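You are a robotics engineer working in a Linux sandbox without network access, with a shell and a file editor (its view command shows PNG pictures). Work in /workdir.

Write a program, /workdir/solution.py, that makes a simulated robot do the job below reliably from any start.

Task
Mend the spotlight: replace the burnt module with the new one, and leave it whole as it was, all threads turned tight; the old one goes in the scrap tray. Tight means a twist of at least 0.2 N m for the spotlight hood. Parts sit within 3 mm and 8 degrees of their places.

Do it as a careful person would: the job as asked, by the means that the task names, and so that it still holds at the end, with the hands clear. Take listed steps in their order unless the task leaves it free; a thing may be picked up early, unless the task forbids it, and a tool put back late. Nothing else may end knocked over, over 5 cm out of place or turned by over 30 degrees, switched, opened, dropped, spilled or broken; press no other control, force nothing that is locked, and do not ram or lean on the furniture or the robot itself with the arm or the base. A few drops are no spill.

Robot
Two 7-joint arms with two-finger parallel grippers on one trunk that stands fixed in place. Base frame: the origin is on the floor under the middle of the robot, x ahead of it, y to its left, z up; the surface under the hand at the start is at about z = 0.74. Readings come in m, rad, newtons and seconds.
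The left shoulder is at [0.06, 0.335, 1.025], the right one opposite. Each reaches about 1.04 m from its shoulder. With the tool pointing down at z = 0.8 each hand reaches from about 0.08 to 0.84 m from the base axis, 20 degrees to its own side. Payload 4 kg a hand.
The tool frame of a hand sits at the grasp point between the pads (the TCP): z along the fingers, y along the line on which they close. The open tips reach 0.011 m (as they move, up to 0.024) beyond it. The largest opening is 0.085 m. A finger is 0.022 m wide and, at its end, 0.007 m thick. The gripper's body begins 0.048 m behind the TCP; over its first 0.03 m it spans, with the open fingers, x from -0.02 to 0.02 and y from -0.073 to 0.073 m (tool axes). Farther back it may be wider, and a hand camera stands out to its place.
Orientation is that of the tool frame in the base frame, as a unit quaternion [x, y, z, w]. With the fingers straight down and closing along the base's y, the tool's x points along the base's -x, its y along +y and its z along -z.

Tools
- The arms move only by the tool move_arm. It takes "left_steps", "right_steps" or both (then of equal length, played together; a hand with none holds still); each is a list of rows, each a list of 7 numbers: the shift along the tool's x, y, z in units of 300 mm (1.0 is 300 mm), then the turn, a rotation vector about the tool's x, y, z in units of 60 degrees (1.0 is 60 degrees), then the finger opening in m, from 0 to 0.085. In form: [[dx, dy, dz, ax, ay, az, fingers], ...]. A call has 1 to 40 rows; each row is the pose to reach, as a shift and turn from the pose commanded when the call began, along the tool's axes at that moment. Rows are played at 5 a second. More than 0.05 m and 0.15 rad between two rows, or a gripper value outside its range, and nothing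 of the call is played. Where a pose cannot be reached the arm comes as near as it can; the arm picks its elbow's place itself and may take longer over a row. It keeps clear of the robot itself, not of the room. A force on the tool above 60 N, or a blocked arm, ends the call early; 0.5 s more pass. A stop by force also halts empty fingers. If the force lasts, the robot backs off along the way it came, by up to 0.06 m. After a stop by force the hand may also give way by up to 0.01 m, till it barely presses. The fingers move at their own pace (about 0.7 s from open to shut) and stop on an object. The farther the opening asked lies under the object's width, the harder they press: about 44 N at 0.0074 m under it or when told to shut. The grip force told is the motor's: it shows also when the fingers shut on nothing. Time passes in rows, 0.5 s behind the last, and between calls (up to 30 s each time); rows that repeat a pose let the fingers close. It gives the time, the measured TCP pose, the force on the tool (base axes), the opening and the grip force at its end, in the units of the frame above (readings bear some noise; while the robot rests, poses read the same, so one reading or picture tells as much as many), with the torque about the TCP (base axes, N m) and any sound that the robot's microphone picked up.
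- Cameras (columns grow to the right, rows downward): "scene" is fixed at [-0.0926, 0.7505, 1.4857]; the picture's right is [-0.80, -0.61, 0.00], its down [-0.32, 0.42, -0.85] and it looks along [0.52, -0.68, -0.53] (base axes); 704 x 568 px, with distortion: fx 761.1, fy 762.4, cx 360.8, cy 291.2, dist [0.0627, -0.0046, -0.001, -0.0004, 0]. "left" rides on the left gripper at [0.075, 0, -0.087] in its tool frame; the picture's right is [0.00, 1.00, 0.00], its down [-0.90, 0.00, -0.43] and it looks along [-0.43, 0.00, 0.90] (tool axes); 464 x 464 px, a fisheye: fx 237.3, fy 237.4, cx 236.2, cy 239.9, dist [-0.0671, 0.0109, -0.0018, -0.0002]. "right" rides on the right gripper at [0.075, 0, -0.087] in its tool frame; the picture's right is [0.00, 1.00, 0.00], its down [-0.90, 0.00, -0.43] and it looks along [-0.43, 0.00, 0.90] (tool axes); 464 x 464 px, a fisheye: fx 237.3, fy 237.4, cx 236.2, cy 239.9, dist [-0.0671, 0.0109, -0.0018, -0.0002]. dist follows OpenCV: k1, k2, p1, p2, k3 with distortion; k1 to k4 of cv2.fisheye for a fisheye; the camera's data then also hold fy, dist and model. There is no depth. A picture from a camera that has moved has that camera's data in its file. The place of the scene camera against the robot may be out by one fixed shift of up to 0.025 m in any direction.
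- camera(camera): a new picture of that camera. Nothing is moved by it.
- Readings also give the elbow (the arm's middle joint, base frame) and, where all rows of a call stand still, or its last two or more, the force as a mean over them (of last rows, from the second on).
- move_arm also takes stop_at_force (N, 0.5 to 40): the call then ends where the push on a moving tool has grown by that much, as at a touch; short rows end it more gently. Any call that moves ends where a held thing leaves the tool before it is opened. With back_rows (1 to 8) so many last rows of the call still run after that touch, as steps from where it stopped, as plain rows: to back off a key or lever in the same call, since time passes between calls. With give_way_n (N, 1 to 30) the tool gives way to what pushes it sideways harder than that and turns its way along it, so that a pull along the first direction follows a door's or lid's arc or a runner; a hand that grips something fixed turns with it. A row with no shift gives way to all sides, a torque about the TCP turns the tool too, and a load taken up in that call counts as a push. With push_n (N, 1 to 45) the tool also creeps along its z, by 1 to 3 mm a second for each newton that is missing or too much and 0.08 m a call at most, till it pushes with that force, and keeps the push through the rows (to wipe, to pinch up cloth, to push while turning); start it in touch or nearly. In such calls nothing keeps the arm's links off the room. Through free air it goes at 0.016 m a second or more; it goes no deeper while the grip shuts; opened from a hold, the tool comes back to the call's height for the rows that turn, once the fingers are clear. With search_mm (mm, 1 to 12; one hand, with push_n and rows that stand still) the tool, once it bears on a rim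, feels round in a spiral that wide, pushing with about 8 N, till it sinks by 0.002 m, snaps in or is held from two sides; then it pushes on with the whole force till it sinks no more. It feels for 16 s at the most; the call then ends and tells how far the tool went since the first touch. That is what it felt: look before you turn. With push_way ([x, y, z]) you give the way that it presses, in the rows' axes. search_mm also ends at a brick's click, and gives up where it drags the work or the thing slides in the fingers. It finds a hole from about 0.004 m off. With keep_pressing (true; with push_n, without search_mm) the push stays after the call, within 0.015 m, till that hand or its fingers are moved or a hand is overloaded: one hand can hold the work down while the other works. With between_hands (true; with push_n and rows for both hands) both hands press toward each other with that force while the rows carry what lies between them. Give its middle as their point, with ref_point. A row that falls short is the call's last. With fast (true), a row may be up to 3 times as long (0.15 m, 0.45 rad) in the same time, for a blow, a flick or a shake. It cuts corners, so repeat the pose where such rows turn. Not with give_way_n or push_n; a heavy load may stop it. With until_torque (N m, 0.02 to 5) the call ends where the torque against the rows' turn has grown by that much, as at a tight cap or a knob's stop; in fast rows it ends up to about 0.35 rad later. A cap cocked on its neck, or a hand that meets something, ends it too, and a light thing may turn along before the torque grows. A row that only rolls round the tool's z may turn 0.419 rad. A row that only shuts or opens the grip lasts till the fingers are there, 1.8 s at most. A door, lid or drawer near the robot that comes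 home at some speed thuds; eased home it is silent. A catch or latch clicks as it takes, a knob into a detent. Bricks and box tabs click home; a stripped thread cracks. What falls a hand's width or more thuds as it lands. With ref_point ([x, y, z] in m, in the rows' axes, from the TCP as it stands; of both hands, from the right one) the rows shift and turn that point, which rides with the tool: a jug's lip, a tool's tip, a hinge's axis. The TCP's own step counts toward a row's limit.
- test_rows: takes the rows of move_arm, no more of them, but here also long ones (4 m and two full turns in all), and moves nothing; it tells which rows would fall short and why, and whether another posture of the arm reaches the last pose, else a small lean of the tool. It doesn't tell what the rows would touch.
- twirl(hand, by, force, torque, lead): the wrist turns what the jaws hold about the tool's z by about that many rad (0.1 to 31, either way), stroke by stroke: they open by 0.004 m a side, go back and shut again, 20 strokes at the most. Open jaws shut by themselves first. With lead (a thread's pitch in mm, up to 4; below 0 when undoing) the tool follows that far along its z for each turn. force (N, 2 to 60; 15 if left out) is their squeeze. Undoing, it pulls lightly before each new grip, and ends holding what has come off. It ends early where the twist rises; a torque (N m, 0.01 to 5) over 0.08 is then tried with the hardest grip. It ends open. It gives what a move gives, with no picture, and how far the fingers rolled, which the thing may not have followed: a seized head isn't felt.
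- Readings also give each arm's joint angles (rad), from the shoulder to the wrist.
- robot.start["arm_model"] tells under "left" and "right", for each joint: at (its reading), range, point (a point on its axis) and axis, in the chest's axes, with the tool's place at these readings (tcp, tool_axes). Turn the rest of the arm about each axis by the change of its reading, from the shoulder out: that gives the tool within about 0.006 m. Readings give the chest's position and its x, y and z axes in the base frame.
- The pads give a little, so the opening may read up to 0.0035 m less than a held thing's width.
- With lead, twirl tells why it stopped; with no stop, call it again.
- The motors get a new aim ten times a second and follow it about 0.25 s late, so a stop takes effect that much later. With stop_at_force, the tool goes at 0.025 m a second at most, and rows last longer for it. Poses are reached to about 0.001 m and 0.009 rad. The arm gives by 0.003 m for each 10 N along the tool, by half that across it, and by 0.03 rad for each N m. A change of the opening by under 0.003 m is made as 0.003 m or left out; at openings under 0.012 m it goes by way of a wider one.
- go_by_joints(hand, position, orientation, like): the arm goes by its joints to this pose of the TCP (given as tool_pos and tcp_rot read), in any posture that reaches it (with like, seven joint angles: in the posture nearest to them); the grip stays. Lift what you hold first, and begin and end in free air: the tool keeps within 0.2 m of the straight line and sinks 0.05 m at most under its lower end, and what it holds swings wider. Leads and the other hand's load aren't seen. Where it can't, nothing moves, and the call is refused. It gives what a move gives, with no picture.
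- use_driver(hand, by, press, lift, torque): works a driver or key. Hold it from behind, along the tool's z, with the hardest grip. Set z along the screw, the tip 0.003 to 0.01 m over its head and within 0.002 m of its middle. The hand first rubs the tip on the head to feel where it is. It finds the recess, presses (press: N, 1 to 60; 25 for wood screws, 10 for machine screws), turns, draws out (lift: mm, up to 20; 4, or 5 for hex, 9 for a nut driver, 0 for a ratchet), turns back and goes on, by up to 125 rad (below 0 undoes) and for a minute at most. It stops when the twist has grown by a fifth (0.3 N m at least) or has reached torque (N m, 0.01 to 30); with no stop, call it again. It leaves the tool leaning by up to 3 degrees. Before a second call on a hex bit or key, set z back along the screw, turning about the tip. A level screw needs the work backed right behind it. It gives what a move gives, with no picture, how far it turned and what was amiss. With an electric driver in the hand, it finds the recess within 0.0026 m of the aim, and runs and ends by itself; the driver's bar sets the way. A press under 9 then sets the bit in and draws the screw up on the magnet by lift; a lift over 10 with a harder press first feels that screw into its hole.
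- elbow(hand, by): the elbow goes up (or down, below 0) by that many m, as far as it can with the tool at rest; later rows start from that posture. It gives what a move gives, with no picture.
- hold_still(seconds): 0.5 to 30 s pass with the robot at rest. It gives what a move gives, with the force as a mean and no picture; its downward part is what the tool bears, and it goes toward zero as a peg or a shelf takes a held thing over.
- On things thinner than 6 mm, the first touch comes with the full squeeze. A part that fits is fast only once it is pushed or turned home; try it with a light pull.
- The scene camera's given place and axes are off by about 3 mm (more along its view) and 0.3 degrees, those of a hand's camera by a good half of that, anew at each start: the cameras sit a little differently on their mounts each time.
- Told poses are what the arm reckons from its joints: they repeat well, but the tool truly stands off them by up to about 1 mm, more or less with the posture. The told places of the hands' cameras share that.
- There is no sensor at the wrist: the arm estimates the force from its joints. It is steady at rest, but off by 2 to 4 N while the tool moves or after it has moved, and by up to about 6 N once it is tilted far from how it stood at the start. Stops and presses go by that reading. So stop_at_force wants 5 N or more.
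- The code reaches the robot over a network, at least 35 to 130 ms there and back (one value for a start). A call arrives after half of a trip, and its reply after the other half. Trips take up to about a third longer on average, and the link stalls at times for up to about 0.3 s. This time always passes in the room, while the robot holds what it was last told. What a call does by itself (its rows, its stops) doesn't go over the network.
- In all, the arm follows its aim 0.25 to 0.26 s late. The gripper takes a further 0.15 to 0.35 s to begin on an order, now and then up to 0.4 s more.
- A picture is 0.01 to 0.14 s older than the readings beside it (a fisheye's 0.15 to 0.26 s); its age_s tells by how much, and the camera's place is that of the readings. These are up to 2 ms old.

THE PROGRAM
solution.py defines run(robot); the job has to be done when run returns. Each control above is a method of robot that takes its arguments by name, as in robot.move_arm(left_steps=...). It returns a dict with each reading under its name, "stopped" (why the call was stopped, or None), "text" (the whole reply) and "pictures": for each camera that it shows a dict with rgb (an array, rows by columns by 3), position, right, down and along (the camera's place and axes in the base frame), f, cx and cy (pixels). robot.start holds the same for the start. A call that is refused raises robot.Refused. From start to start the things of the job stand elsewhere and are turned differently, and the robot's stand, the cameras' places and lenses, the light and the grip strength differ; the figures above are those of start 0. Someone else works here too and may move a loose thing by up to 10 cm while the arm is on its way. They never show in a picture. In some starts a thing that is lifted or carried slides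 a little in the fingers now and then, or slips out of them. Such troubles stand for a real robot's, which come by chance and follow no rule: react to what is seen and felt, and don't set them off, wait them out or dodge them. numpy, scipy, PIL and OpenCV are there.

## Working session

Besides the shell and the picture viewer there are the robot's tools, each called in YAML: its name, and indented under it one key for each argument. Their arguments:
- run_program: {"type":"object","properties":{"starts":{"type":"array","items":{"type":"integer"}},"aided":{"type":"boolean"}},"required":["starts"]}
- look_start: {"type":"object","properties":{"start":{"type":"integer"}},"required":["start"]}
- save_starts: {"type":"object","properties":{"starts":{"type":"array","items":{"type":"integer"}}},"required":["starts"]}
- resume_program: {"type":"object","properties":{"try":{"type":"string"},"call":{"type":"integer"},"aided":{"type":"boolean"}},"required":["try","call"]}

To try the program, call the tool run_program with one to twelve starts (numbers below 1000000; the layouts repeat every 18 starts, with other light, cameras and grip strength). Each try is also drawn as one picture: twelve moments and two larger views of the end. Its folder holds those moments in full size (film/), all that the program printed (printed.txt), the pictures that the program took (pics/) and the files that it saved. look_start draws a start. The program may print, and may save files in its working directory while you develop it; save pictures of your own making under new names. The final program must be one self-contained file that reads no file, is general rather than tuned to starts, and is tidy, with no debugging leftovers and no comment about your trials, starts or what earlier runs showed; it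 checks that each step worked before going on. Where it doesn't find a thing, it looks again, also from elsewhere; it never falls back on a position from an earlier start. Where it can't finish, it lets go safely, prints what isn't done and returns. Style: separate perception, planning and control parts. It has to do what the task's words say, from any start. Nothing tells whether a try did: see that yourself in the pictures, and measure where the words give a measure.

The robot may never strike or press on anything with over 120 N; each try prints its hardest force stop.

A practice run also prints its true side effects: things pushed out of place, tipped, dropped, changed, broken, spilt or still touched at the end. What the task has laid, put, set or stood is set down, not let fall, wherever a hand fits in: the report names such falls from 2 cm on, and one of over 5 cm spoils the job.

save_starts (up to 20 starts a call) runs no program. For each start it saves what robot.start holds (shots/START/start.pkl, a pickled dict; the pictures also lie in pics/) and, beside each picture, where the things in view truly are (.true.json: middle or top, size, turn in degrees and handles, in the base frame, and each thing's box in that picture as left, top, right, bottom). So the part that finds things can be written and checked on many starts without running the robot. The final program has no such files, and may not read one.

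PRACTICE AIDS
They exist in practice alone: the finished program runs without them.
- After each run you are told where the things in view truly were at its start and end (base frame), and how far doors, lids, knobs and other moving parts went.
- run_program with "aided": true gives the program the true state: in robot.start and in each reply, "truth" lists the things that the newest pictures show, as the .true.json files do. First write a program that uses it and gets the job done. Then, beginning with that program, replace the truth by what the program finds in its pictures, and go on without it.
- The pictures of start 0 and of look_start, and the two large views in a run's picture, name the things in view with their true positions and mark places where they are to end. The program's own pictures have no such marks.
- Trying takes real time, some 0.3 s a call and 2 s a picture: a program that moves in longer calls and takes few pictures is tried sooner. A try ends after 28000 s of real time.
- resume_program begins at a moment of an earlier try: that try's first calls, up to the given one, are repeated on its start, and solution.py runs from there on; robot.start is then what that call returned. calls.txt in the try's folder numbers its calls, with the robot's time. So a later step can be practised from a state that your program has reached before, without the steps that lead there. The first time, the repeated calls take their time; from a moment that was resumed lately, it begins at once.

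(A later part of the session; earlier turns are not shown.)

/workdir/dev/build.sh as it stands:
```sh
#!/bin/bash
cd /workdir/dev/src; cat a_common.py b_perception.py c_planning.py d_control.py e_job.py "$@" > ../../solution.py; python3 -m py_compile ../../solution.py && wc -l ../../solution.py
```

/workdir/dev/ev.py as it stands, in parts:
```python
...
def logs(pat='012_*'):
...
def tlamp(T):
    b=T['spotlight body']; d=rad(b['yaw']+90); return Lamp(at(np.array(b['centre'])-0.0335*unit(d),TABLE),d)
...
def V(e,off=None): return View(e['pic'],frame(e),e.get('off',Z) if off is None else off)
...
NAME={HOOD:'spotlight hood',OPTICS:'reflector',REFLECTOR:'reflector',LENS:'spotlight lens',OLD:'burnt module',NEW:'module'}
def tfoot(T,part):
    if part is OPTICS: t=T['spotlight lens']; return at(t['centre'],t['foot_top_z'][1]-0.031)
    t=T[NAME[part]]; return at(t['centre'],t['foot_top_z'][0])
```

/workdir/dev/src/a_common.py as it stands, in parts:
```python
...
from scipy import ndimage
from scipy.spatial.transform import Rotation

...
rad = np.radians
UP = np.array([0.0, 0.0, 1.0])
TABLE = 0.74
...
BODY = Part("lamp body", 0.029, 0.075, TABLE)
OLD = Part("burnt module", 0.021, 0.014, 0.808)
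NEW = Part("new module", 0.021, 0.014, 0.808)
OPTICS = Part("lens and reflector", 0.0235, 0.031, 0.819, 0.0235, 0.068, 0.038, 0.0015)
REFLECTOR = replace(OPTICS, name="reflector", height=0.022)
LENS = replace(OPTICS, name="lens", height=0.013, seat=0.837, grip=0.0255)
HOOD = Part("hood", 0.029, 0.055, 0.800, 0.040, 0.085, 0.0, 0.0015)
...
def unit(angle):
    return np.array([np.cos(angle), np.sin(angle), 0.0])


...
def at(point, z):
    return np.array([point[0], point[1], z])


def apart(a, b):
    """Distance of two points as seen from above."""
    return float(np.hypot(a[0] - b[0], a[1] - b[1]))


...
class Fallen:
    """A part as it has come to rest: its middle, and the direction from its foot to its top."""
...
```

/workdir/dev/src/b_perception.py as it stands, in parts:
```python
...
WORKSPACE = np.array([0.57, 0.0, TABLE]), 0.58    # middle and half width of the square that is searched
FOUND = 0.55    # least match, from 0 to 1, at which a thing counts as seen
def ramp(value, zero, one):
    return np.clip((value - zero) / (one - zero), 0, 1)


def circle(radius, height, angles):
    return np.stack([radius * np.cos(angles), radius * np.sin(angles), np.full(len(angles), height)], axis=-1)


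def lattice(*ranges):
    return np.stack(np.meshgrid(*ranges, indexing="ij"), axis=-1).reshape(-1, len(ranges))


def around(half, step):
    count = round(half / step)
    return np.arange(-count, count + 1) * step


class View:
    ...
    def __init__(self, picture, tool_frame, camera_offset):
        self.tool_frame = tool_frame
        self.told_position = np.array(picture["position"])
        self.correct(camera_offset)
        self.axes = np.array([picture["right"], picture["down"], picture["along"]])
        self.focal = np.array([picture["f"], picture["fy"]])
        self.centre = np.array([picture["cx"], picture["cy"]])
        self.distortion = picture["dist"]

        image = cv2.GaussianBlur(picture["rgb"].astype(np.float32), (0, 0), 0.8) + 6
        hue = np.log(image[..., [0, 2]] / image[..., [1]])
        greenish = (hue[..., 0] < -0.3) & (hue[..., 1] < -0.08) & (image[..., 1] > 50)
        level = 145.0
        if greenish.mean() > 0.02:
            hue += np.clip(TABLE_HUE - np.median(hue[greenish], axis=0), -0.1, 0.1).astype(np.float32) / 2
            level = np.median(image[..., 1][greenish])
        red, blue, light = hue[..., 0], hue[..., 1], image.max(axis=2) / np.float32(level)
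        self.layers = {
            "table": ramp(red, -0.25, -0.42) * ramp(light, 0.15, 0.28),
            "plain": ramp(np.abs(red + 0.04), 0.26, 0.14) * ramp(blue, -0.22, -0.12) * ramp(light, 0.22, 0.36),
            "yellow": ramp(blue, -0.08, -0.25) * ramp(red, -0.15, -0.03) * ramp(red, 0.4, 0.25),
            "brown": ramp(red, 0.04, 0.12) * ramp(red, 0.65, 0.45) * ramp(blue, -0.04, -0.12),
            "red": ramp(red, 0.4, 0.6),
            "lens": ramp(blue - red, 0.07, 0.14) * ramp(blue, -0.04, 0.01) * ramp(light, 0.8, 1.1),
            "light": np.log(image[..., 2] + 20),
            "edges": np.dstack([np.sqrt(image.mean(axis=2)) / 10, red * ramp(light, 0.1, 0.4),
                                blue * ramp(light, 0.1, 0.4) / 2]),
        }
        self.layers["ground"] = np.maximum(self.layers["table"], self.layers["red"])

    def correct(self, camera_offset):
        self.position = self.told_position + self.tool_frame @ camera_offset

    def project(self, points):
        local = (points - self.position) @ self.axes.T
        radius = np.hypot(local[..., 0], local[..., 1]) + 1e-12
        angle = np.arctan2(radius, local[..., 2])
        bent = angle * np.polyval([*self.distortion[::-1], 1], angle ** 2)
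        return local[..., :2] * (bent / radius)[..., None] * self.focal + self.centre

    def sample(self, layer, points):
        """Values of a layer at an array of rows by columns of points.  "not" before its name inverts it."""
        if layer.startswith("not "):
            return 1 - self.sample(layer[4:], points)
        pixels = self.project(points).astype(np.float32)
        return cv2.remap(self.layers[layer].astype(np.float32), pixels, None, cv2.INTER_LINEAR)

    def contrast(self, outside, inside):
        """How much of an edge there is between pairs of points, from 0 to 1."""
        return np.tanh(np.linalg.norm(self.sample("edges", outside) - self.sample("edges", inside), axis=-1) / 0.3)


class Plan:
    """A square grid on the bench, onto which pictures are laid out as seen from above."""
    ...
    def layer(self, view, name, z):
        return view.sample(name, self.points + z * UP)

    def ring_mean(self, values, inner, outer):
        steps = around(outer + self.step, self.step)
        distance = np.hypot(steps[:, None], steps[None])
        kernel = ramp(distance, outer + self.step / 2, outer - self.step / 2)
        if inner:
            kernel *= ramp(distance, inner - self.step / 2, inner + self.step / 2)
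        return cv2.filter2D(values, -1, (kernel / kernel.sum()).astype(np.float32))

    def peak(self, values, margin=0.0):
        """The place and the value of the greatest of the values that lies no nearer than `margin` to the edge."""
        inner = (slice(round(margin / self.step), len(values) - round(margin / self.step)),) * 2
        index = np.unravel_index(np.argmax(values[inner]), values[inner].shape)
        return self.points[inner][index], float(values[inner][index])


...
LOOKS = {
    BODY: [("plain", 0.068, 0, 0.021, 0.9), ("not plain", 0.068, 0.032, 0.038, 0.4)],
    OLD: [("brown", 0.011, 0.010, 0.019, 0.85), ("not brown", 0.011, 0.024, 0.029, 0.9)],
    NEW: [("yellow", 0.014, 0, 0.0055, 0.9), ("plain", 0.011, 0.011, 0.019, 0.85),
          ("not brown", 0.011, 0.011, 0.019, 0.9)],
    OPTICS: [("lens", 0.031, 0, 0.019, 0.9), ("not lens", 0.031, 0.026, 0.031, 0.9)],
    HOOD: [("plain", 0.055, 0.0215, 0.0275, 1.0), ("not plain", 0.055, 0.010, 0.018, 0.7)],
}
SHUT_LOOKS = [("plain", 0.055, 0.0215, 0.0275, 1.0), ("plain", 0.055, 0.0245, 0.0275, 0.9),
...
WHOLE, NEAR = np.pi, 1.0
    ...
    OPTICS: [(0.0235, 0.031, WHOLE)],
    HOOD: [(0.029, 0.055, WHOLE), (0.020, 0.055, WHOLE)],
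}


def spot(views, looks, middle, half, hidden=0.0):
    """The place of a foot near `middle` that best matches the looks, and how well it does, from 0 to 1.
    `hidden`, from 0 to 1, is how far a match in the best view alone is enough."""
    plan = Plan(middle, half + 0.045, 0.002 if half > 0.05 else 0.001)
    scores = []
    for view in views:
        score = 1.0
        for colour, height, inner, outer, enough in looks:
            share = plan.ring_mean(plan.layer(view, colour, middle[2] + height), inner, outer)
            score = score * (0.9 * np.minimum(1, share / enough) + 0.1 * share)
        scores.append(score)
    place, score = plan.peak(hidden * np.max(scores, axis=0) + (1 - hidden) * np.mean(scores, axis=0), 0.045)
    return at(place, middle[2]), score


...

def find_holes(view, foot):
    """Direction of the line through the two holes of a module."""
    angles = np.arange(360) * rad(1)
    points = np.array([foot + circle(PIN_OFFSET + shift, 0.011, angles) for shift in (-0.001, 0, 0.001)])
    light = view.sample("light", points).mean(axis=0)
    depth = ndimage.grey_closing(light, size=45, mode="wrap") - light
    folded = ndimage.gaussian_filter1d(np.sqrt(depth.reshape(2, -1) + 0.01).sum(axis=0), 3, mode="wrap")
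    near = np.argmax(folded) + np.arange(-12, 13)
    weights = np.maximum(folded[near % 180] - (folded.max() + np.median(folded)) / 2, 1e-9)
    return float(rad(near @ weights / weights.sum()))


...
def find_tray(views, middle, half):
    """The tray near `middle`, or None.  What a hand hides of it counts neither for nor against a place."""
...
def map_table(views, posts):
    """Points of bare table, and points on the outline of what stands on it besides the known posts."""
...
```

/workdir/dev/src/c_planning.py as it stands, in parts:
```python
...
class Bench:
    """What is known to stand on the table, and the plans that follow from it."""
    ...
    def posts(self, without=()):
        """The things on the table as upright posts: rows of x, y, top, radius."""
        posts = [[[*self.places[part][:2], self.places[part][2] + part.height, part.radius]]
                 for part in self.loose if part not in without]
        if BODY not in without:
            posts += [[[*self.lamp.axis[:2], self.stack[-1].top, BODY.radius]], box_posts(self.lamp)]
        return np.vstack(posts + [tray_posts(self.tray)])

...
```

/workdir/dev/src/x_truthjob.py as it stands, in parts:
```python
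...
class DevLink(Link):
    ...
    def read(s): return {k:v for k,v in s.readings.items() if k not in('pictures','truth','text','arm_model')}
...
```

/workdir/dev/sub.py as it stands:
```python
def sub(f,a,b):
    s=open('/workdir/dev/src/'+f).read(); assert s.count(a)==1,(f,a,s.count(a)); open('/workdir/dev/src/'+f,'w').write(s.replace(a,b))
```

View /workdir/dev/a.png

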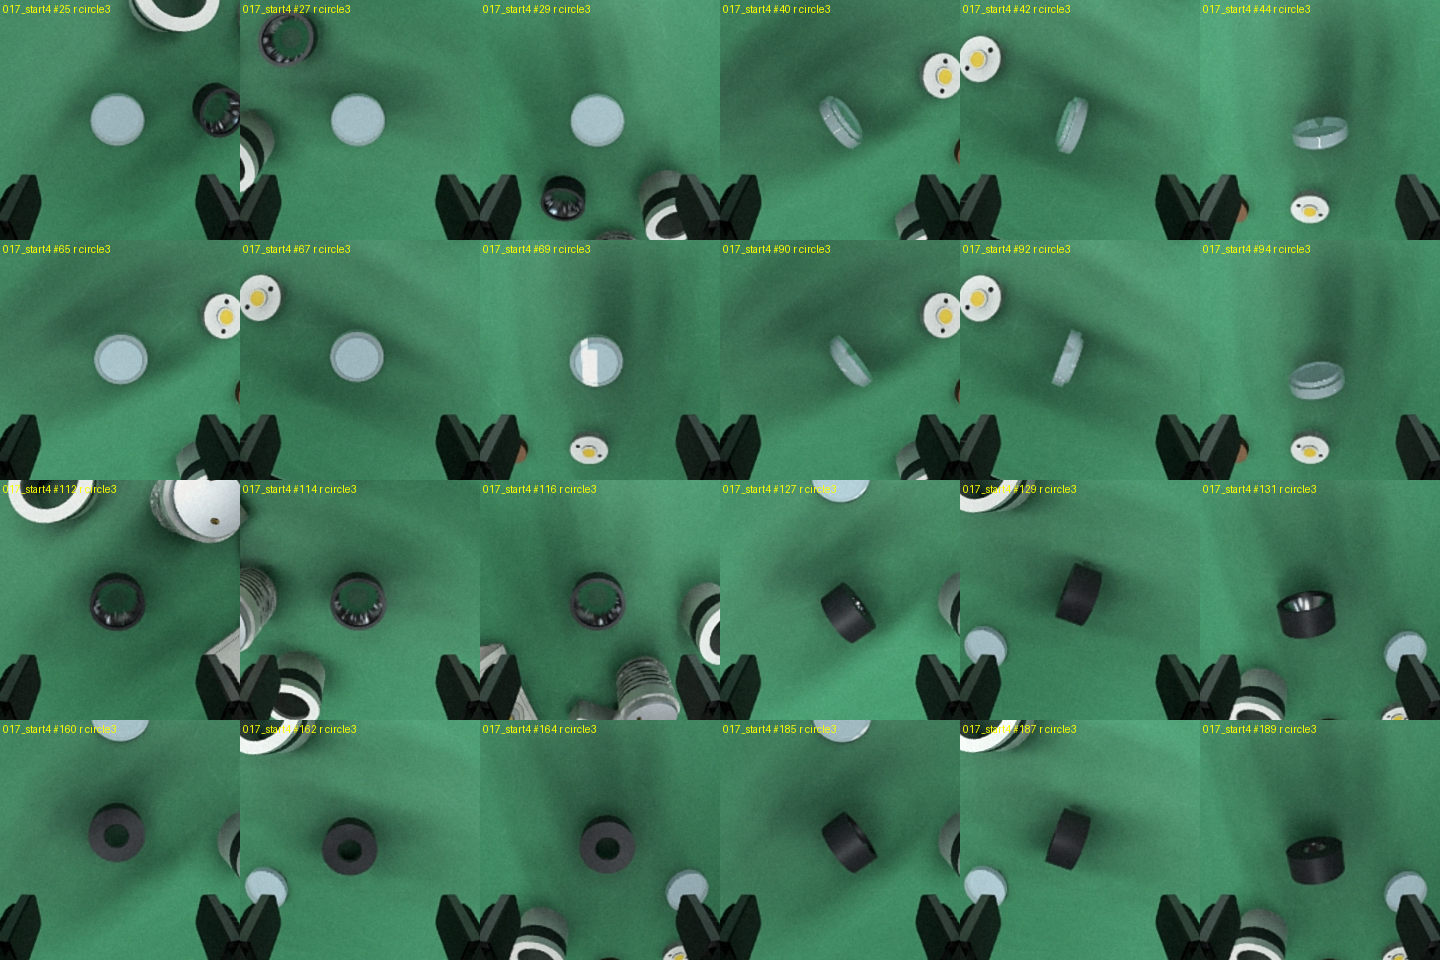

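View /workdir/dev/b.png

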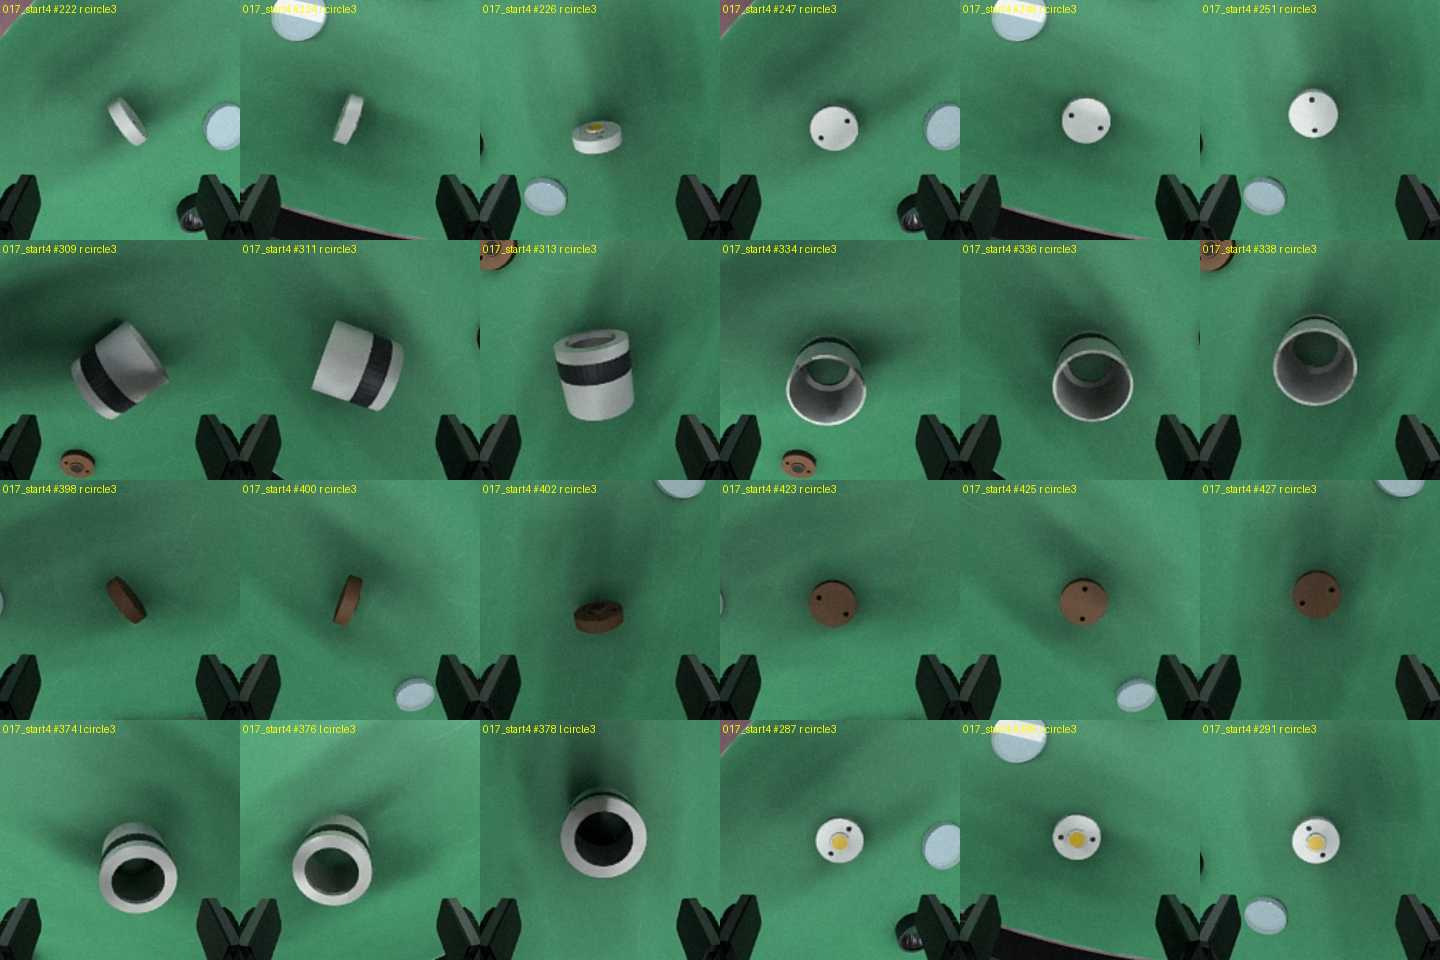

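```bash
cd /workdir; cat > dev/ed1.py <<'EOF'
exec(open('/workdir/dev/sub.py').read())
P='/workdir/dev/src/b_perception.py'
sub(P,'''        self.layers["ground"] = np.maximum(self.layers["table"], self.layers["red"])
''','''        self.layers["ground"] = np.maximum(self.layers["table"], self.layers["red"])
        self.layers["dark"] = ramp(light, 0.7, 0.55) * (1 - np.maximum(self.layers["ground"], self.layers["brown"]))
        self.layers["glass"] = ramp(blue - red, 0.07, 0.14) * ramp(blue, -0.16, -0.08) * ramp(light, 0.5, 0.7)
''')
sub(P,'''    HOOD: [("plain", 0.055, 0.0215, 0.0275, 1.0), ("not plain", 0.055, 0.010, 0.018, 0.7)],
''','''    LENS: [("lens", 0.013, 0, 0.019, 0.9), ("not lens", 0.013, 0.026, 0.031, 0.9)],
    REFLECTOR: [("dark", 0.022, 0.0205, 0.023, 0.8), ("not dark", 0.016, 0.0, 0.016, 0.5),
                ("not dark", 0.022, 0.026, 0.031, 0.6)],
    HOOD: [("plain", 0.055, 0.0215, 0.0275, 1.0), ("not plain", 0.055, 0.010, 0.018, 0.7)],
''')
sub(P,'''    HOOD: [(0.029, 0.055, WHOLE), (0.020, 0.055, WHOLE)],
}
''','''    LENS: [(0.0235, 0.013, WHOLE)],
    REFLECTOR: [(0.0235, 0.022, WHOLE)],
    HOOD: [(0.029, 0.055, WHOLE), (0.020, 0.055, WHOLE)],
}
''')
EOF
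cat dev/sub.py; python3 dev/ed1.py
cat > dev/t_f.py <<'EOF'
exec(open('/workdir/dev/ev.py').read())
L=next(logs('../dev/keep/017_start4'))[1]
C=[e for e in L if 'circle3' in e['tag']]
G=[C[i:i+3] for i in range(0,len(C),3)]
parts=[LENS]*5+[REFLECTOR]*5+[NEW]*5+[HOOD]*5+[OLD]*3
stance='u l i l u'.split()*5
EOF
cat > dev/t1.py <<'EOF'
exec(open('/workdir/dev/t_f.py').read())
rows=[]
for k in (0,1,3,5,6,7,11,16,17,21):
    e=G[k][2]; v=V(e); c=(slice(150,290),slice(170,310))
    ims=[e['pic']['rgb'][c]]+[np.dstack([v.layers[n][c]*255]*3) for n in 'table plain lens glass dark brown'.split()]
    rows.append(np.vstack(ims))
Image.fromarray(np.hstack(rows).astype(np.uint8)).save('/workdir/dev/a.png')
for k in range(len(G)):
    print(k,parts[k].name,stance[k],[(e['truth'].get(NAME[parts[k]],{}).get('centre'),e['truth'].get(NAME[parts[k]],{}).get('tilt')) for e in G[k][2:]])
EOF
python3 dev/t1.py
```

```text
def sub(f,a,b):
    s=open('/workdir/dev/src/'+f).read(); assert s.count(a)==1,(f,a,s.count(a)); open('/workdir/dev/src/'+f,'w').write(s.replace(a,b))Traceback (most recent call last):
  File "/workdir/dev/ed1.py", line 3, in <module>
    sub(P,'''        self.layers["ground"] = np.maximum(self.layers["table"], self.layers["red"])
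    ~~~^^^^^^^^^^^^^^^^^^^^^^^^^^^^^^^^^^^^^^^^^^^^^^^^^^^^^^^^^^^^^^^^^^^^^^^^^^^^^^^^^^^^^^^^^^
    ''','''        self.layers["ground"] = np.maximum(self.layers["table"], self.layers["red"])
    ^^^^^^^^^^^^^^^^^^^^^^^^^^^^^^^^^^^^^^^^^^^^^^^^^^^^^^^^^^^^^^^^^^^^^^^^^^^^^^^^^^^^^^^^^^^
            self.layers["dark"] = ramp(light, 0.7, 0.55) * (1 - np.maximum(self.layers["ground"], self.layers["brown"]))
            ^^^^^^^^^^^^^^^^^^^^^^^^^^^^^^^^^^^^^^^^^^^^^^^^^^^^^^^^^^^^^^^^^^^^^^^^^^^^^^^^^^^^^^^^^^^^^^^^^^^^^^^^^^^^
            self.layers["glass"] = ramp(blue - red, 0.07, 0.14) * ramp(blue, -0.16, -0.08) * ramp(light, 0.5, 0.7)
            ^^^^^^^^^^^^^^^^^^^^^^^^^^^^^^^^^^^^^^^^^^^^^^^^^^^^^^^^^^^^^^^^^^^^^^^^^^^^^^^^^^^^^^^^^^^^^^^^^^^^^^
    ''')
    ^^^^
  File "<string>", line 2, in sub
FileNotFoundError: [Errno 2] No such file or directory: '/workdir/dev/src//workdir/dev/src/b_perception.py'
Traceback (most recent call last):
  File "/workdir/dev/t1.py", line 5, in <module>
    ims=[e['pic']['rgb'][c]]+[np.dstack([v.layers[n][c]*255]*3) for n in 'table plain lens glass dark brown'.split()]
                                         ~~~~~~~~^^^
KeyError: 'glass'
```

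View /workdir/dev/a.png

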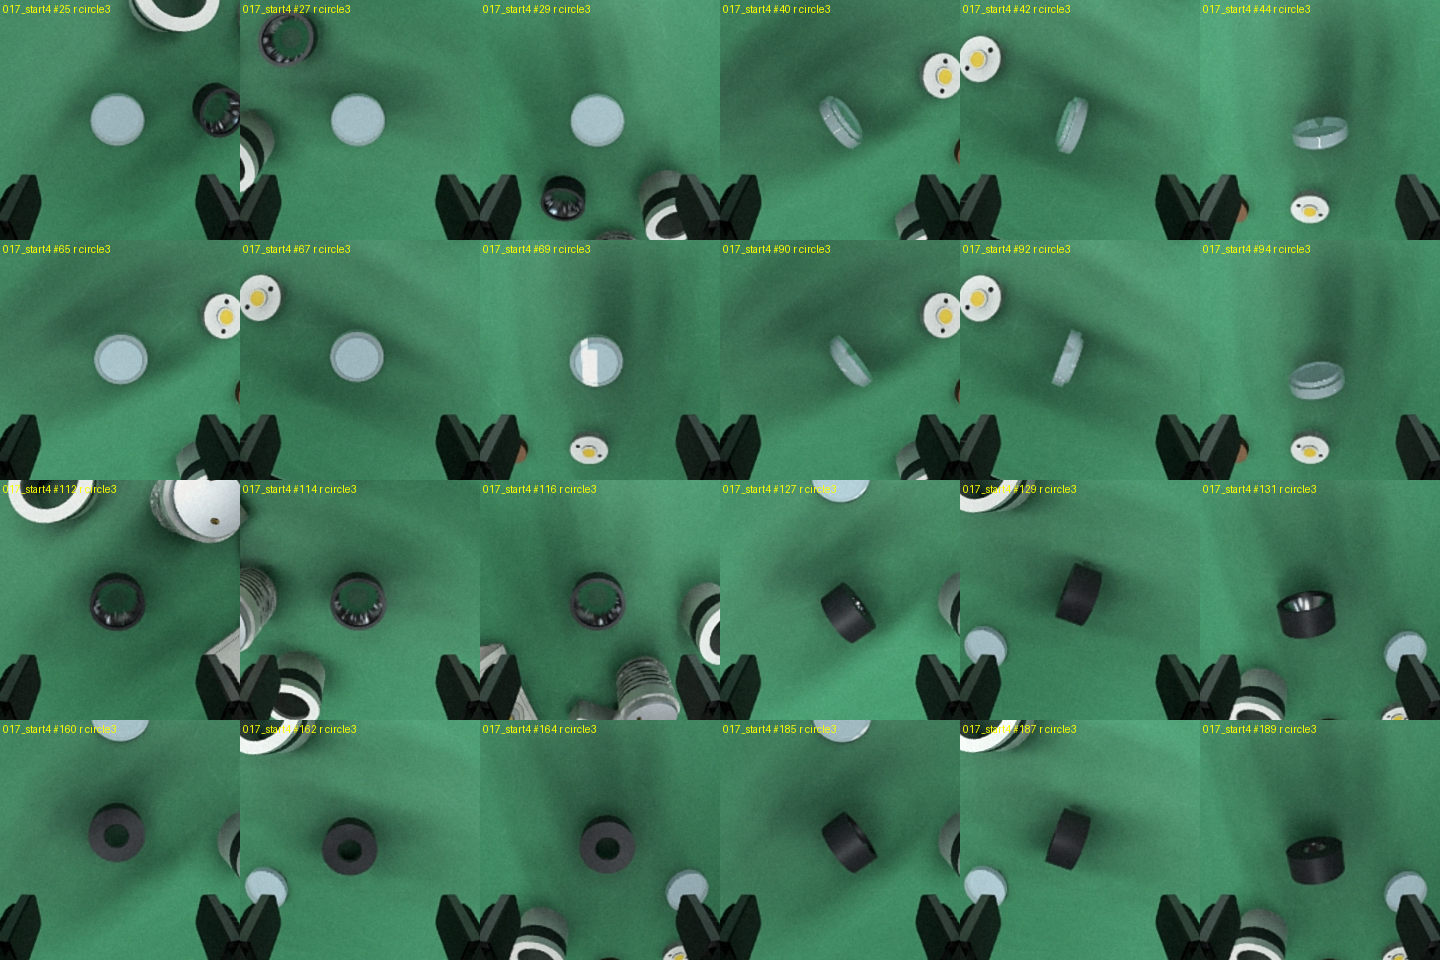

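```bash
cd /workdir; sed -i "s#P='/workdir/dev/src/b_perception.py'#P='b_perception.py'#" dev/ed1.py; python3 dev/ed1.py && python3 dev/t1.py | sed -n '1,5p;8p;18p'
```

```text
0 lens u [([0.651, -0.296, 0.746], 0)]
1 lens l [([0.437, -0.202, 0.763], 93)]
2 lens i [(None, None)]
3 lens l [([0.441, -0.198, 0.763], 93)]
4 lens u [([0.438, -0.207, 0.746], 0)]
7 reflector i [(None, None)]
17 hood i [(None, None)]
```

View /workdir/dev/a.png

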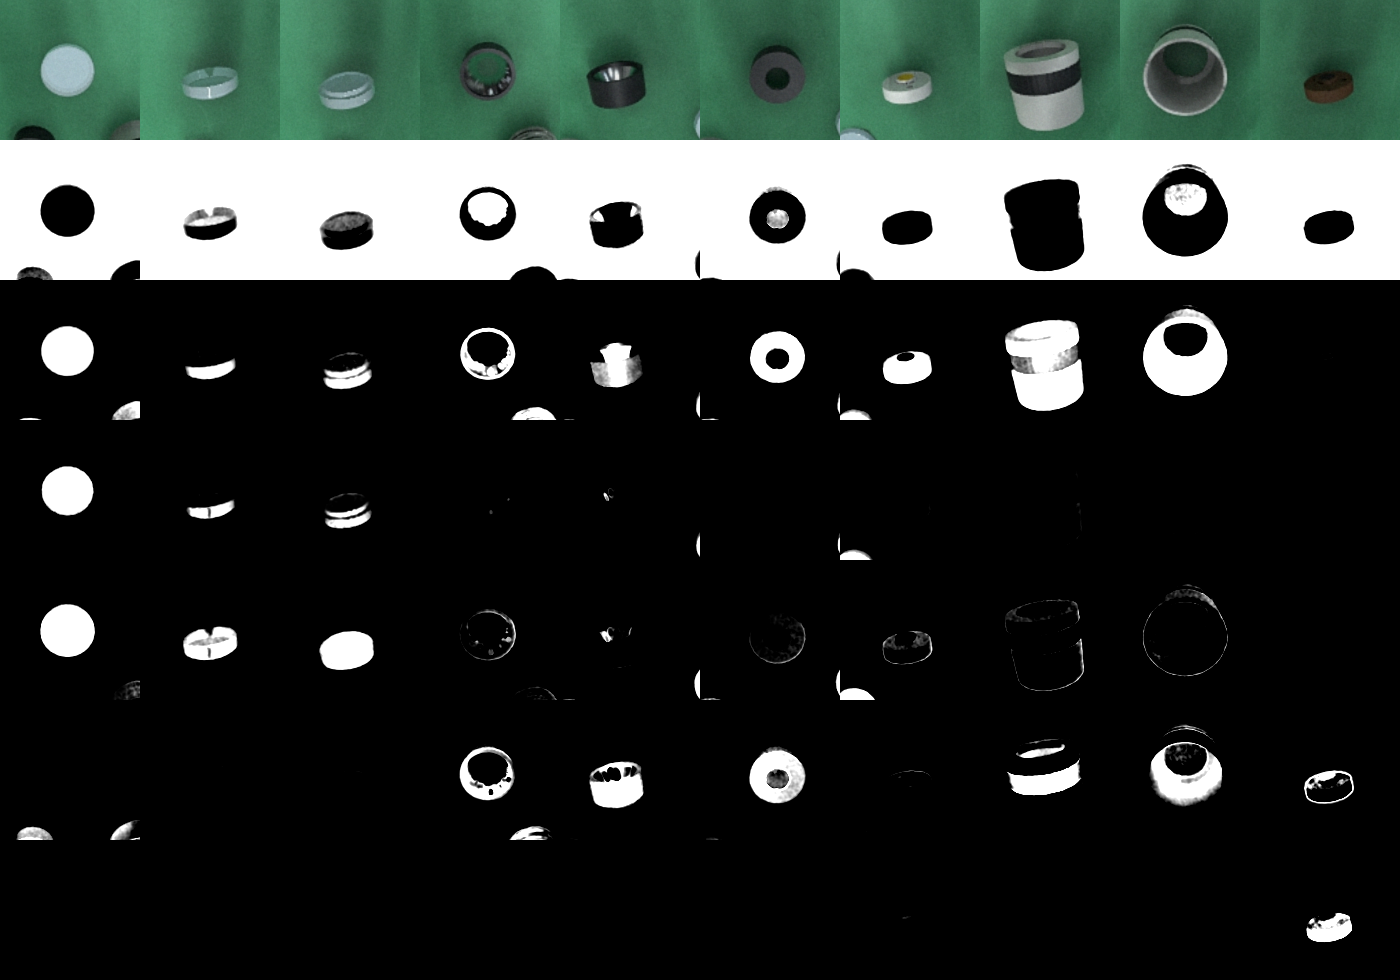

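```bash
cd /workdir; cat > dev/t2.py <<'EOF'
exec(open('/workdir/dev/t_f.py').read())
cs={0:[0.651,-0.296],2:[0.438,-0.213],4:[0.438,-0.207]}
ims=[]
for k in (0,2,4):
    for e in G[k]:
        v=V(e); u=v.project(np.array([*cs[k],0.75])).astype(int)
        ims.append(cv2.resize(e['pic']['rgb'][u[1]-38:u[1]+38,u[0]-38:u[0]+38],None,fx=2,fy=2,interpolation=cv2.INTER_CUBIC))
Image.fromarray(np.hstack(ims)).save('/workdir/dev/a.png')
EOF
python3 dev/t2.py
```

```text
(no output)
```

View /workdir/dev/a.png

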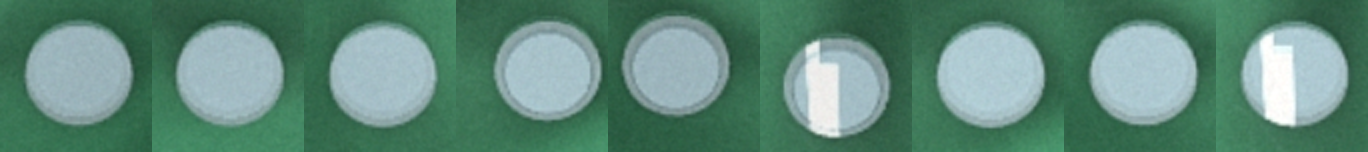

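```bash
cd /workdir; cat > dev/ed2.py <<'EOF'
exec(open('/workdir/dev/sub.py').read())
P='b_perception.py'
sub(P,'''        self.layers["dark"] = ramp(light, 0.7, 0.55) * (1 - np.maximum(self.layers["ground"], self.layers["brown"]))
        self.layers["glass"] = ramp(blue - red, 0.07, 0.14) * ramp(blue, -0.16, -0.08) * ramp(light, 0.5, 0.7)
''','''        self.layers["dark"] = ramp(light, 0.7, 0.55) * (1 - np.maximum(self.layers["ground"], self.layers["brown"]))
        self.layers["pale"] = self.layers["plain"] * (1 - np.maximum(self.layers["dark"], self.layers["lens"]))
''')
sub(P,'''            "light": np.log''','''            "glass": ramp(blue - red, 0.07, 0.14) * ramp(blue, -0.16, -0.08) * ramp(light, 0.5, 0.7),
            "light": np.log''')
sub(P,'''def find_holes(view, foot):''','''def outline_match(view, part, centres, axes):
    """How well the outline of a part shows, from 0 to 1, for each of several middles and axes."""
    def normalised(vectors):
        return vectors / np.linalg.norm(vectors, axis=-1, keepdims=True)

    colour, length = OUTLINES[part]
    sight = normalised(centres - view.position)
    across = normalised(np.cross(sight, axes) + 1e-9)
    along = np.cross(across, sight)
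    radial = np.cross(across, axes) * np.sign(np.sum(sight * axes, axis=1))[:, None]
    angles = np.r_[rad(np.arange(7.5, 360, 15)), 0, 0, 0, np.pi, np.pi, np.pi][:, None]
    ends = np.r_[np.sign(np.sin(angles[:-6, 0])), -0.6, 0, 0.6, -0.6, 0, 0.6][:, None]
    points = (centres[:, None] + ends * length / 2 * axes[:, None]
              + part.radius * (np.cos(angles) * across[:, None] + np.sin(angles) * radial[:, None]))
    facing = np.abs(np.sum(sight * axes, axis=1))[:, None, None] + 0.1
    outwards = 0.0016 * normalised(facing * np.cos(angles) * across[:, None] + np.sin(angles) * along[:, None])
    edge = view.contrast(points + outwards, points - outwards).mean(axis=1)
    filling = view.sample(colour, centres[:, None] + 0.85 * (points - centres[:, None])).mean(axis=1)
    return edge * np.minimum(1, filling / 0.5)


def fit_outline(views, part, ground):
    """How a part lies near a place on the ground, and how well that matches the views."""
    def best(options):
        centres = options[:, :3]
        axes = Rotation.from_rotvec(options[:, 3:] @ np.eye(2, 3)).apply(UP)
        scores = np.mean([outline_match(view, part, centres, axes) for view in views], axis=0)
        index = np.argmax(scores)
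        return options[index], Fallen(part, centres[index], axes[index]), float(scores[index])

    places = ground + lattice(around(0.021, 0.003), around(0.021, 0.003), [0.0])
    fits = []
    for tilt in rad([0] if part is OPTICS else [0, 30, 60, 90]):
        depth = part.radius * np.sin(tilt) + part.height / 2 * np.cos(tilt)
        option = best(np.array([[*(place + depth * UP), *(tilt * unit(angle)[:2])] for place in places
                                for angle in rad(np.arange(0, 360, 15) if tilt else [0])]))[0]
        for step in (0.002, 0.002, 0.001, 0.001, 0.0005):
            shifts, turns = around(step, step), around(40 * step, 40 * step) if tilt else [0.0]
            option, fallen, score = best(option + lattice(shifts, shifts, shifts, turns, turns))
        fits.append((score - 0.03 * np.sin(2 * fallen.tilt) ** 2 - 0.01 * (tilt > 0), fallen))
    return max(fits, key=lambda fit: fit[0])


def is_upright(views, fallen):
    """Whether a part that lies flat shows its top.  The lens has a darker ring round the boss on its underside."""
    part = fallen.part
    if part is LENS:
        rings = fallen.centre + np.array([circle(radius, 0.0045, around(3, 0.1)) for radius in (0.0155, 0.0205)])
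        return np.median([np.subtract(*view.sample("light", rings)) for view in views]) < 0.06
    return spot(views, LOOKS[part], fallen.centre - part.height / 2 * UP, 0.003)[1] > 0.7


def identify(views, parts, ground):
    """Which of the parts lies near a place on the ground and how, or None."""
    score, fallen = max((fit_outline(views, part, ground) for part in parts), key=lambda fit: fit[0])
    if score < FOUND:
        return None
    if abs(fallen.axis[2]) > np.cos(rad(12)):
        return replace(fallen, axis=UP if is_upright(views, fallen) else -UP)
    return fallen


def find_strays(views, posts, bare):
    """Places near bare table at which something besides the known posts hides the ground in all views."""
    plan = Plan(*WORKSPACE, 0.003)
    filled = np.min([np.maximum(plan.layer(view, "not ground", z), plan.layer(view, "glass", z))
                     for view in views for z in [TABLE + 0.012]], axis=0)
    points = plan.points.reshape(-1, 3)
    free = cKDTree(bare[:, :2]).query(points[:, :2])[0] < 0.04
    for x, y, top, radius in posts:
        free &= np.hypot(points[:, 0] - x, points[:, 1] - y) > radius + 0.004 + 0.08 * (top - TABLE)
    share = plan.ring_mean((filled * free.reshape(filled.shape)).astype(np.float32), 0, 0.024)
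    strays = []
    for count in range(8):
        place, score = plan.peak(share)
        if score > 0.1:
            strays.append(at(place, TABLE))
            share[np.linalg.norm(plan.points - place, axis=2) < 0.042] = 0
    return strays


def find_holes(view, foot):''')
sub(P,'''def spot(views''','''# The colour of a part from any side, and the length of its wall.
OUTLINES = {OLD: ("brown", 0.011), NEW: ("pale", 0.011), OPTICS: ("glass", 0.031), LENS: ("glass", 0.009),
            REFLECTOR: ("dark", 0.022), HOOD: ("pale", 0.055)}


def spot(views''')
sub(P,'''}


# The colour of a part''','''}

# The colour of a part''')
sub('a_common.py','from scipy.spatial.transform','from scipy.spatial import cKDTree\nfrom scipy.spatial.transform')
EOF
python3 dev/ed2.py
cat > dev/t3.py <<'EOF'
exec(open('/workdir/dev/t_f.py').read())
ALL=[OLD,NEW,OPTICS,LENS,REFLECTOR,HOOD]
rng=np.random.default_rng(0)
for k in range(len(G)):
    vs=[V(e) for e in G[k]]; p=tcp(G[k][0]); g=at(p+rng.uniform(-.006,.006,3),TABLE); t0=time.time()
    fits=[fit_outline(vs,q,g) for q in ALL]; i=int(np.argmax([f[0] for f in fits])); f=fits[i][1]
    t=G[k][2]['truth'].get(NAME[parts[k]])
    x=''
    if stance[k]!='l':
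        if f.part is LENS:
            rings = f.centre + np.array([circle(radius, 0.0045, around(3, 0.1)) for radius in (0.0155, 0.0205)]); x=np.median([np.subtract(*view.sample("light", rings)) for view in vs])
        else: x=spot(vs, LOOKS[f.part], f.centre - f.part.height / 2 * UP, 0.003)[1]
        x='%.2f'%x
    print(k,parts[k].name[:5],stance[k],'->',f.part.name[:5],np.array([f[0] for f in fits]).round(2),'tilt %.0f'%np.degrees(f.tilt),'z %.1f'%(1000*(f.centre[2]-TABLE)),np.round(1000*(f.centre-t['centre']),0) if t else '',x,'%.1fs'%(time.time()-t0))
EOF
python3 dev/t3.py
```

```text
0 lens u -> lens [0.   0.1  0.57 0.92 0.   0.01] tilt 0 z 7.5 [-0.  0.  1.] 0.05 4.1s
1 lens l -> lens [0.   0.36 0.21 0.72 0.   0.03] tilt 92 z 23.0 [ 0. -2.  0.]  3.2s
2 lens i -> lens [0.   0.24 0.54 0.9  0.   0.05] tilt 0 z 6.5  0.18 3.2s
3 lens l -> lens [0.   0.3  0.28 0.75 0.   0.03] tilt 92 z 23.0 [-0.  0.  0.]  3.3s
4 lens u -> lens [0.   0.24 0.57 0.93 0.   0.04] tilt 0 z 8.5 [0. 0. 2.] 0.05 3.5s
5 refle u -> refle [0.   0.29 0.14 0.21 0.85 0.04] tilt 0 z 10.0 [-0.  0. -1.] 0.91 3.6s
6 refle l -> refle [0.   0.11 0.02 0.05 0.85 0.03] tilt 88 z 22.0 [ 0. -1. -2.]  3.5s
7 refle i -> refle [0.   0.02 0.08 0.04 0.84 0.  ] tilt 0 z 10.5  0.53 3.6s
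8 refle l -> refle [0.   0.   0.01 0.01 0.88 0.  ] tilt 89 z 22.5 [-1.  0. -2.]  3.5s
9 refle u -> refle [0.   0.17 0.07 0.12 0.84 0.02] tilt 0 z 10.5 [ 0. -0. -0.] 0.97 3.5s
10 new m u -> new m [0.13 0.95 0.05 0.14 0.03 0.11] tilt 0 z 7.0 [ 0. -0.  0.] 1.00 3.6s
11 new m l -> new m [0.   0.89 0.04 0.32 0.01 0.15] tilt 89 z 20.0 [ 0.  2. -1.]  3.5s
12 new m i -> new m [0.   0.95 0.07 0.17 0.03 0.11] tilt 0 z 9.5 [ 1. -0.  3.] 0.00 3.4s
13 new m l -> new m [0.   0.88 0.05 0.31 0.01 0.15] tilt 91 z 20.0 [-0. -2. -1.]  3.3s
14 new m u -> new m [0.12 0.95 0.06 0.18 0.02 0.1 ] tilt 0 z 6.5 [ 0.  0. -0.] 1.00 3.6s
15 hood u -> hood [0.   0.5  0.07 0.12 0.45 0.73] tilt 0 z 28.0 [-0.  0.  1.] 0.93 3.4s
16 hood l -> hood [0.   0.47 0.09 0.14 0.52 0.87] tilt 91 z 29.5 [-1. -1.  1.]  3.3s
17 hood i -> hood [0.   0.38 0.11 0.14 0.46 0.69] tilt 0 z 30.0  0.29 3.1s
18 hood l -> hood [0.   0.41 0.04 0.08 0.47 0.77] tilt 89 z 33.5 [-0.  0.  4.]  3.2s
19 hood u -> hood [0.   0.51 0.09 0.16 0.42 0.74] tilt 0 z 31.0 [-1. -1.  4.] 0.94 3.1s
20 burnt u -> burnt [0.96 0.03 0.   0.   0.27 0.01] tilt 0 z 5.0 [ 0. -0. -2.] 1.00 3.2s
21 burnt l -> burnt [0.95 0.   0.   0.   0.37 0.  ] tilt 89 z 20.0 [-1.  2. -1.]  3.1s
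22 burnt i -> burnt [0.96 0.01 0.   0.   0.3  0.  ] tilt 0 z 8.5 [-0.  0.  1.] 1.00 3.3s
```

```bash
cd /workdir; cat > dev/t4.py <<'EOF'
exec(open('/workdir/dev/t_f.py').read())
S=[e for e in L if 'survey' in e['tag']]
groups=[[S[0]]]
for e in S[1:]:
    if e['n']-groups[-1][-1]['n']<=3: groups[-1].append(e)
    else: groups.append([e])
vs=[V(e) for e in groups[0]]; T=groups[0][-1]['known']
B=Bench(tlamp(T),find_tray(vs,*WORKSPACE),[BODY],{p:at(tfoot(T,p),TABLE) for p in (OLD,NEW,OPTICS,HOOD)})
B.bare,B.border=map_table(vs,B.posts()); B.places={}
for g in groups:
    vs=[V(e) for e in g]; t0=time.time(); st=find_strays(vs,B.posts(),B.bare); T=g[-1]['known']
    tr={n:T[n]['centre'] for n in set(NAME.values())}
    print(g[0]['n'],len(g),'%.1fs'%(time.time()-t0),[(min(tr,key=lambda n:apart(tr[n],s))[-6:],round(1000*min(apart(c,s) for c in tr.values()))) for s in st],'missed',[n for n in tr if min(apart(tr[n],s) for s in st)>0.02])
EOF
python3 dev/t4.py
```

```text
10 2 0.2s [('t lens', 11), ('module', 3), ('module', 2), ('t hood', 9), ('t hood', 34), ('t lens', 308), ('module', 728), ('t lens', 302)] missed []
50 2 0.2s [('module', 3), ('module', 2), ('lector', 4), ('t hood', 9), ('t hood', 34), ('lector', 303), ('lector', 312), ('module', 725)] missed ['spotlight lens']
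75 2 0.2s [('t lens', 2), ('module', 3), ('module', 2), ('lector', 4), ('t hood', 9), ('t hood', 34), ('lector', 308), ('module', 707)] missed []
137 6 0.2s [('t lens', 3), ('module', 3), ('module', 2), ('t hood', 420), ('t hood', 409), ('t hood', 432), ('t hood', 473), ('module', 714)] missed ['spotlight hood', 'reflector']
170 2 0.2s [('t lens', 3), ('module', 3), ('module', 2), ('lector', 7), ('t hood', 9), ('t hood', 34), ('t hood', 416), ('t hood', 430)] missed []
232 2 0.2s [('t lens', 3), ('module', 2), ('t hood', 9), ('module', 4), ('t hood', 34), ('module', 723), ('lector', 4), ('t hood', 416)] missed []
257 2 0.2s [('t lens', 3), ('module', 1), ('module', 2), ('t hood', 9), ('t hood', 34), ('t hood', 416), ('lector', 4), ('module', 723)] missed []
319 2 0.2s [('t hood', 3), ('t lens', 3), ('module', 2), ('module', 2), ('lector', 499), ('module', 486), ('lector', 4), ('module', 707)] missed []
344 2 0.2s [('t lens', 3), ('module', 2), ('module', 2), ('t hood', 11), ('lector', 4), ('module', 495), ('lector', 500), ('lector', 506)] missed []
408 2 0.2s [('t lens', 3), ('module', 2), ('t hood', 9), ('t hood', 33), ('lector', 499), ('t hood', 611), ('lector', 4), ('lector', 498)] missed ['burnt module']
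433 2 0.2s [('t lens', 3), ('module', 2), ('module', 3), ('t hood', 9), ('t hood', 33), ('lector', 4), ('lector', 500), ('t hood', 613)] missed []
```

```bash
cd /workdir; cat >> dev/t4.py <<'EOF'
ims=[]
for g in (groups[1],groups[3]):
    vs=[V(e) for e in g]; plan=Plan(*WORKSPACE,0.003)
    A=np.array([np.maximum(plan.layer(view,"not ground",TABLE+0.012),plan.layer(view,"glass",TABLE+0.012)) for view in vs])
    free=(cKDTree(B.bare[:,:2]).query(plan.points.reshape(-1,3)[:,:2])[0]<0.04).reshape(A[0].shape)
    ims+=[np.dstack([A.min(0),A.min(0),0.5*free])] if len(g)==2 else [np.dstack([A.min(0),A.min(0),0.5*free]),np.dstack([A.mean(0),A.mean(0),A.mean(0)])]
Image.fromarray((255*np.hstack([m[::-1,::-1] for m in ims])).astype(np.uint8)).save('/workdir/dev/a.png')
EOF
python3 dev/t4.py >/dev/null
```

```text
(no output)
```

View /workdir/dev/a.png

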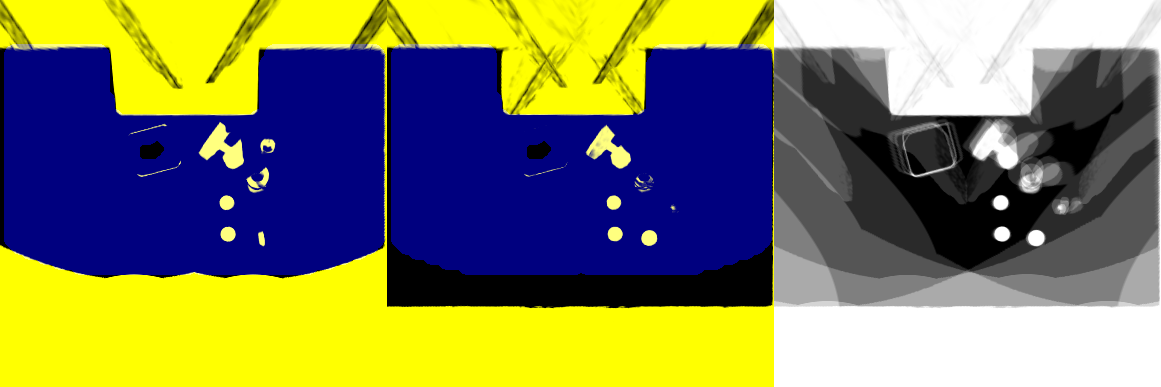

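```bash
cd /workdir; cat > dev/ed3.py <<'EOF'
exec(open('/workdir/dev/sub.py').read())
import re
P='b_perception.py'
s=open('/workdir/dev/src/'+P).read()
a=s.index('def find_strays'); b=s.index('def find_holes')
sub(P,s[a:b],'''def find_strays(views, posts):
    """Places on the table at which something besides the known posts hides the ground in all views."""
    plan = Plan(*WORKSPACE, 0.003)
    hidden = [np.maximum(plan.layer(view, "not ground", TABLE + 0.012), plan.layer(view, "glass", TABLE + 0.012))
              for view in views]
    ground = ndimage.binary_opening(np.min(hidden, axis=0) < 0.3, iterations=4)
    near_ground = ndimage.distance_transform_edt(~ground) * plan.step < 0.04
    free = ndimage.distance_transform_edt(np.pad(near_ground, 1))[1:-1, 1:-1] * plan.step > 0.055
    for x, y, top, radius in posts:
        free &= np.linalg.norm(plan.points - [x, y, 0], axis=2) > radius + 0.004 + 0.08 * (top - TABLE)
    share = np.min([plan.ring_mean(layer * free, 0, 0.024) for layer in hidden], axis=0)
    strays = []
    for count in range(10):
        place, score = plan.peak(share)
        if score > 0.14:
            strays.append(at(place, TABLE))
            share[np.linalg.norm(plan.points - place, axis=2) < 0.042] = 0
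    return strays


''')
sub(P,'for view in views]) < 0.06','for view in views]) < 0.11')
sub(P,'''    if score < FOUND:
        return None
    if abs(''','''    if score < 0.6:
        return None
    if abs(''')
sub('a_common.py','from scipy.spatial import cKDTree\n','')
EOF
python3 dev/ed3.py; sed -i 's/,B.posts(),B.bare)/,B.posts())/; /^ims=/,$d' dev/t4.py; python3 dev/t4.py
```

```text
10 2 0.3s [('t lens', 12), ('module', 3), ('module', 3), ('t hood', 10), ('t hood', 35), ('t lens', 85), ('t hood', 39), ('t lens', 127), ('t lens', 137), ('t lens', 162)] missed []
50 2 0.3s [('module', 3), ('module', 3), ('t hood', 10), ('lector', 1), ('t hood', 35), ('lector', 86), ('t lens', 5), ('t hood', 39), ('lector', 127), ('lector', 138)] missed []
75 2 0.3s [('t lens', 2), ('module', 3), ('module', 2), ('t hood', 10), ('lector', 1), ('t hood', 33), ('lector', 86), ('lector', 127), ('lector', 138), ('t hood', 38)] missed []
137 6 0.3s [('t lens', 3), ('module', 3), ('module', 2), ('t hood', 10), ('t hood', 34), ('t hood', 147), ('lector', 19), ('t hood', 39), ('t hood', 40), ('module', 299)] missed []
170 2 0.3s [('t lens', 3), ('module', 3), ('module', 3), ('lector', 7), ('t hood', 10), ('t hood', 36), ('t hood', 136), ('t hood', 39), ('t hood', 174), ('t hood', 147)] missed []
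232 2 0.3s [('t lens', 3), ('module', 3), ('t hood', 10), ('t hood', 36), ('module', 4), ('lector', 4), ('t hood', 136), ('t hood', 39), ('t hood', 174), ('t hood', 149)] missed []
257 2 0.3s [('t lens', 3), ('module', 1), ('module', 2), ('t hood', 10), ('t hood', 35), ('lector', 4), ('t hood', 136), ('t hood', 174), ('t hood', 147), ('t hood', 38)] missed []
319 2 0.3s [('t hood', 3), ('t lens', 3), ('module', 2), ('module', 5), ('lector', 2), ('module', 188), ('t hood', 42), ('module', 208), ('module', 161), ('t hood', 39)] missed []
344 2 0.3s [('t lens', 3), ('module', 2), ('module', 2), ('t hood', 9), ('lector', 4), ('module', 188), ('t hood', 41), ('module', 236), ('module', 161), ('t hood', 36)] missed []
408 2 0.3s [('t lens', 3), ('module', 2), ('t hood', 10), ('module', 6), ('lector', 4), ('module', 257), ('t hood', 33), ('t hood', 39), ('t hood', 38), ('module', 274)] missed []
433 2 0.3s [('t lens', 3), ('module', 2), ('module', 3), ('t hood', 10), ('lector', 2), ('module', 253), ('t hood', 33), ('t hood', 39), ('t hood', 38), ('module', 271)] missed []
```

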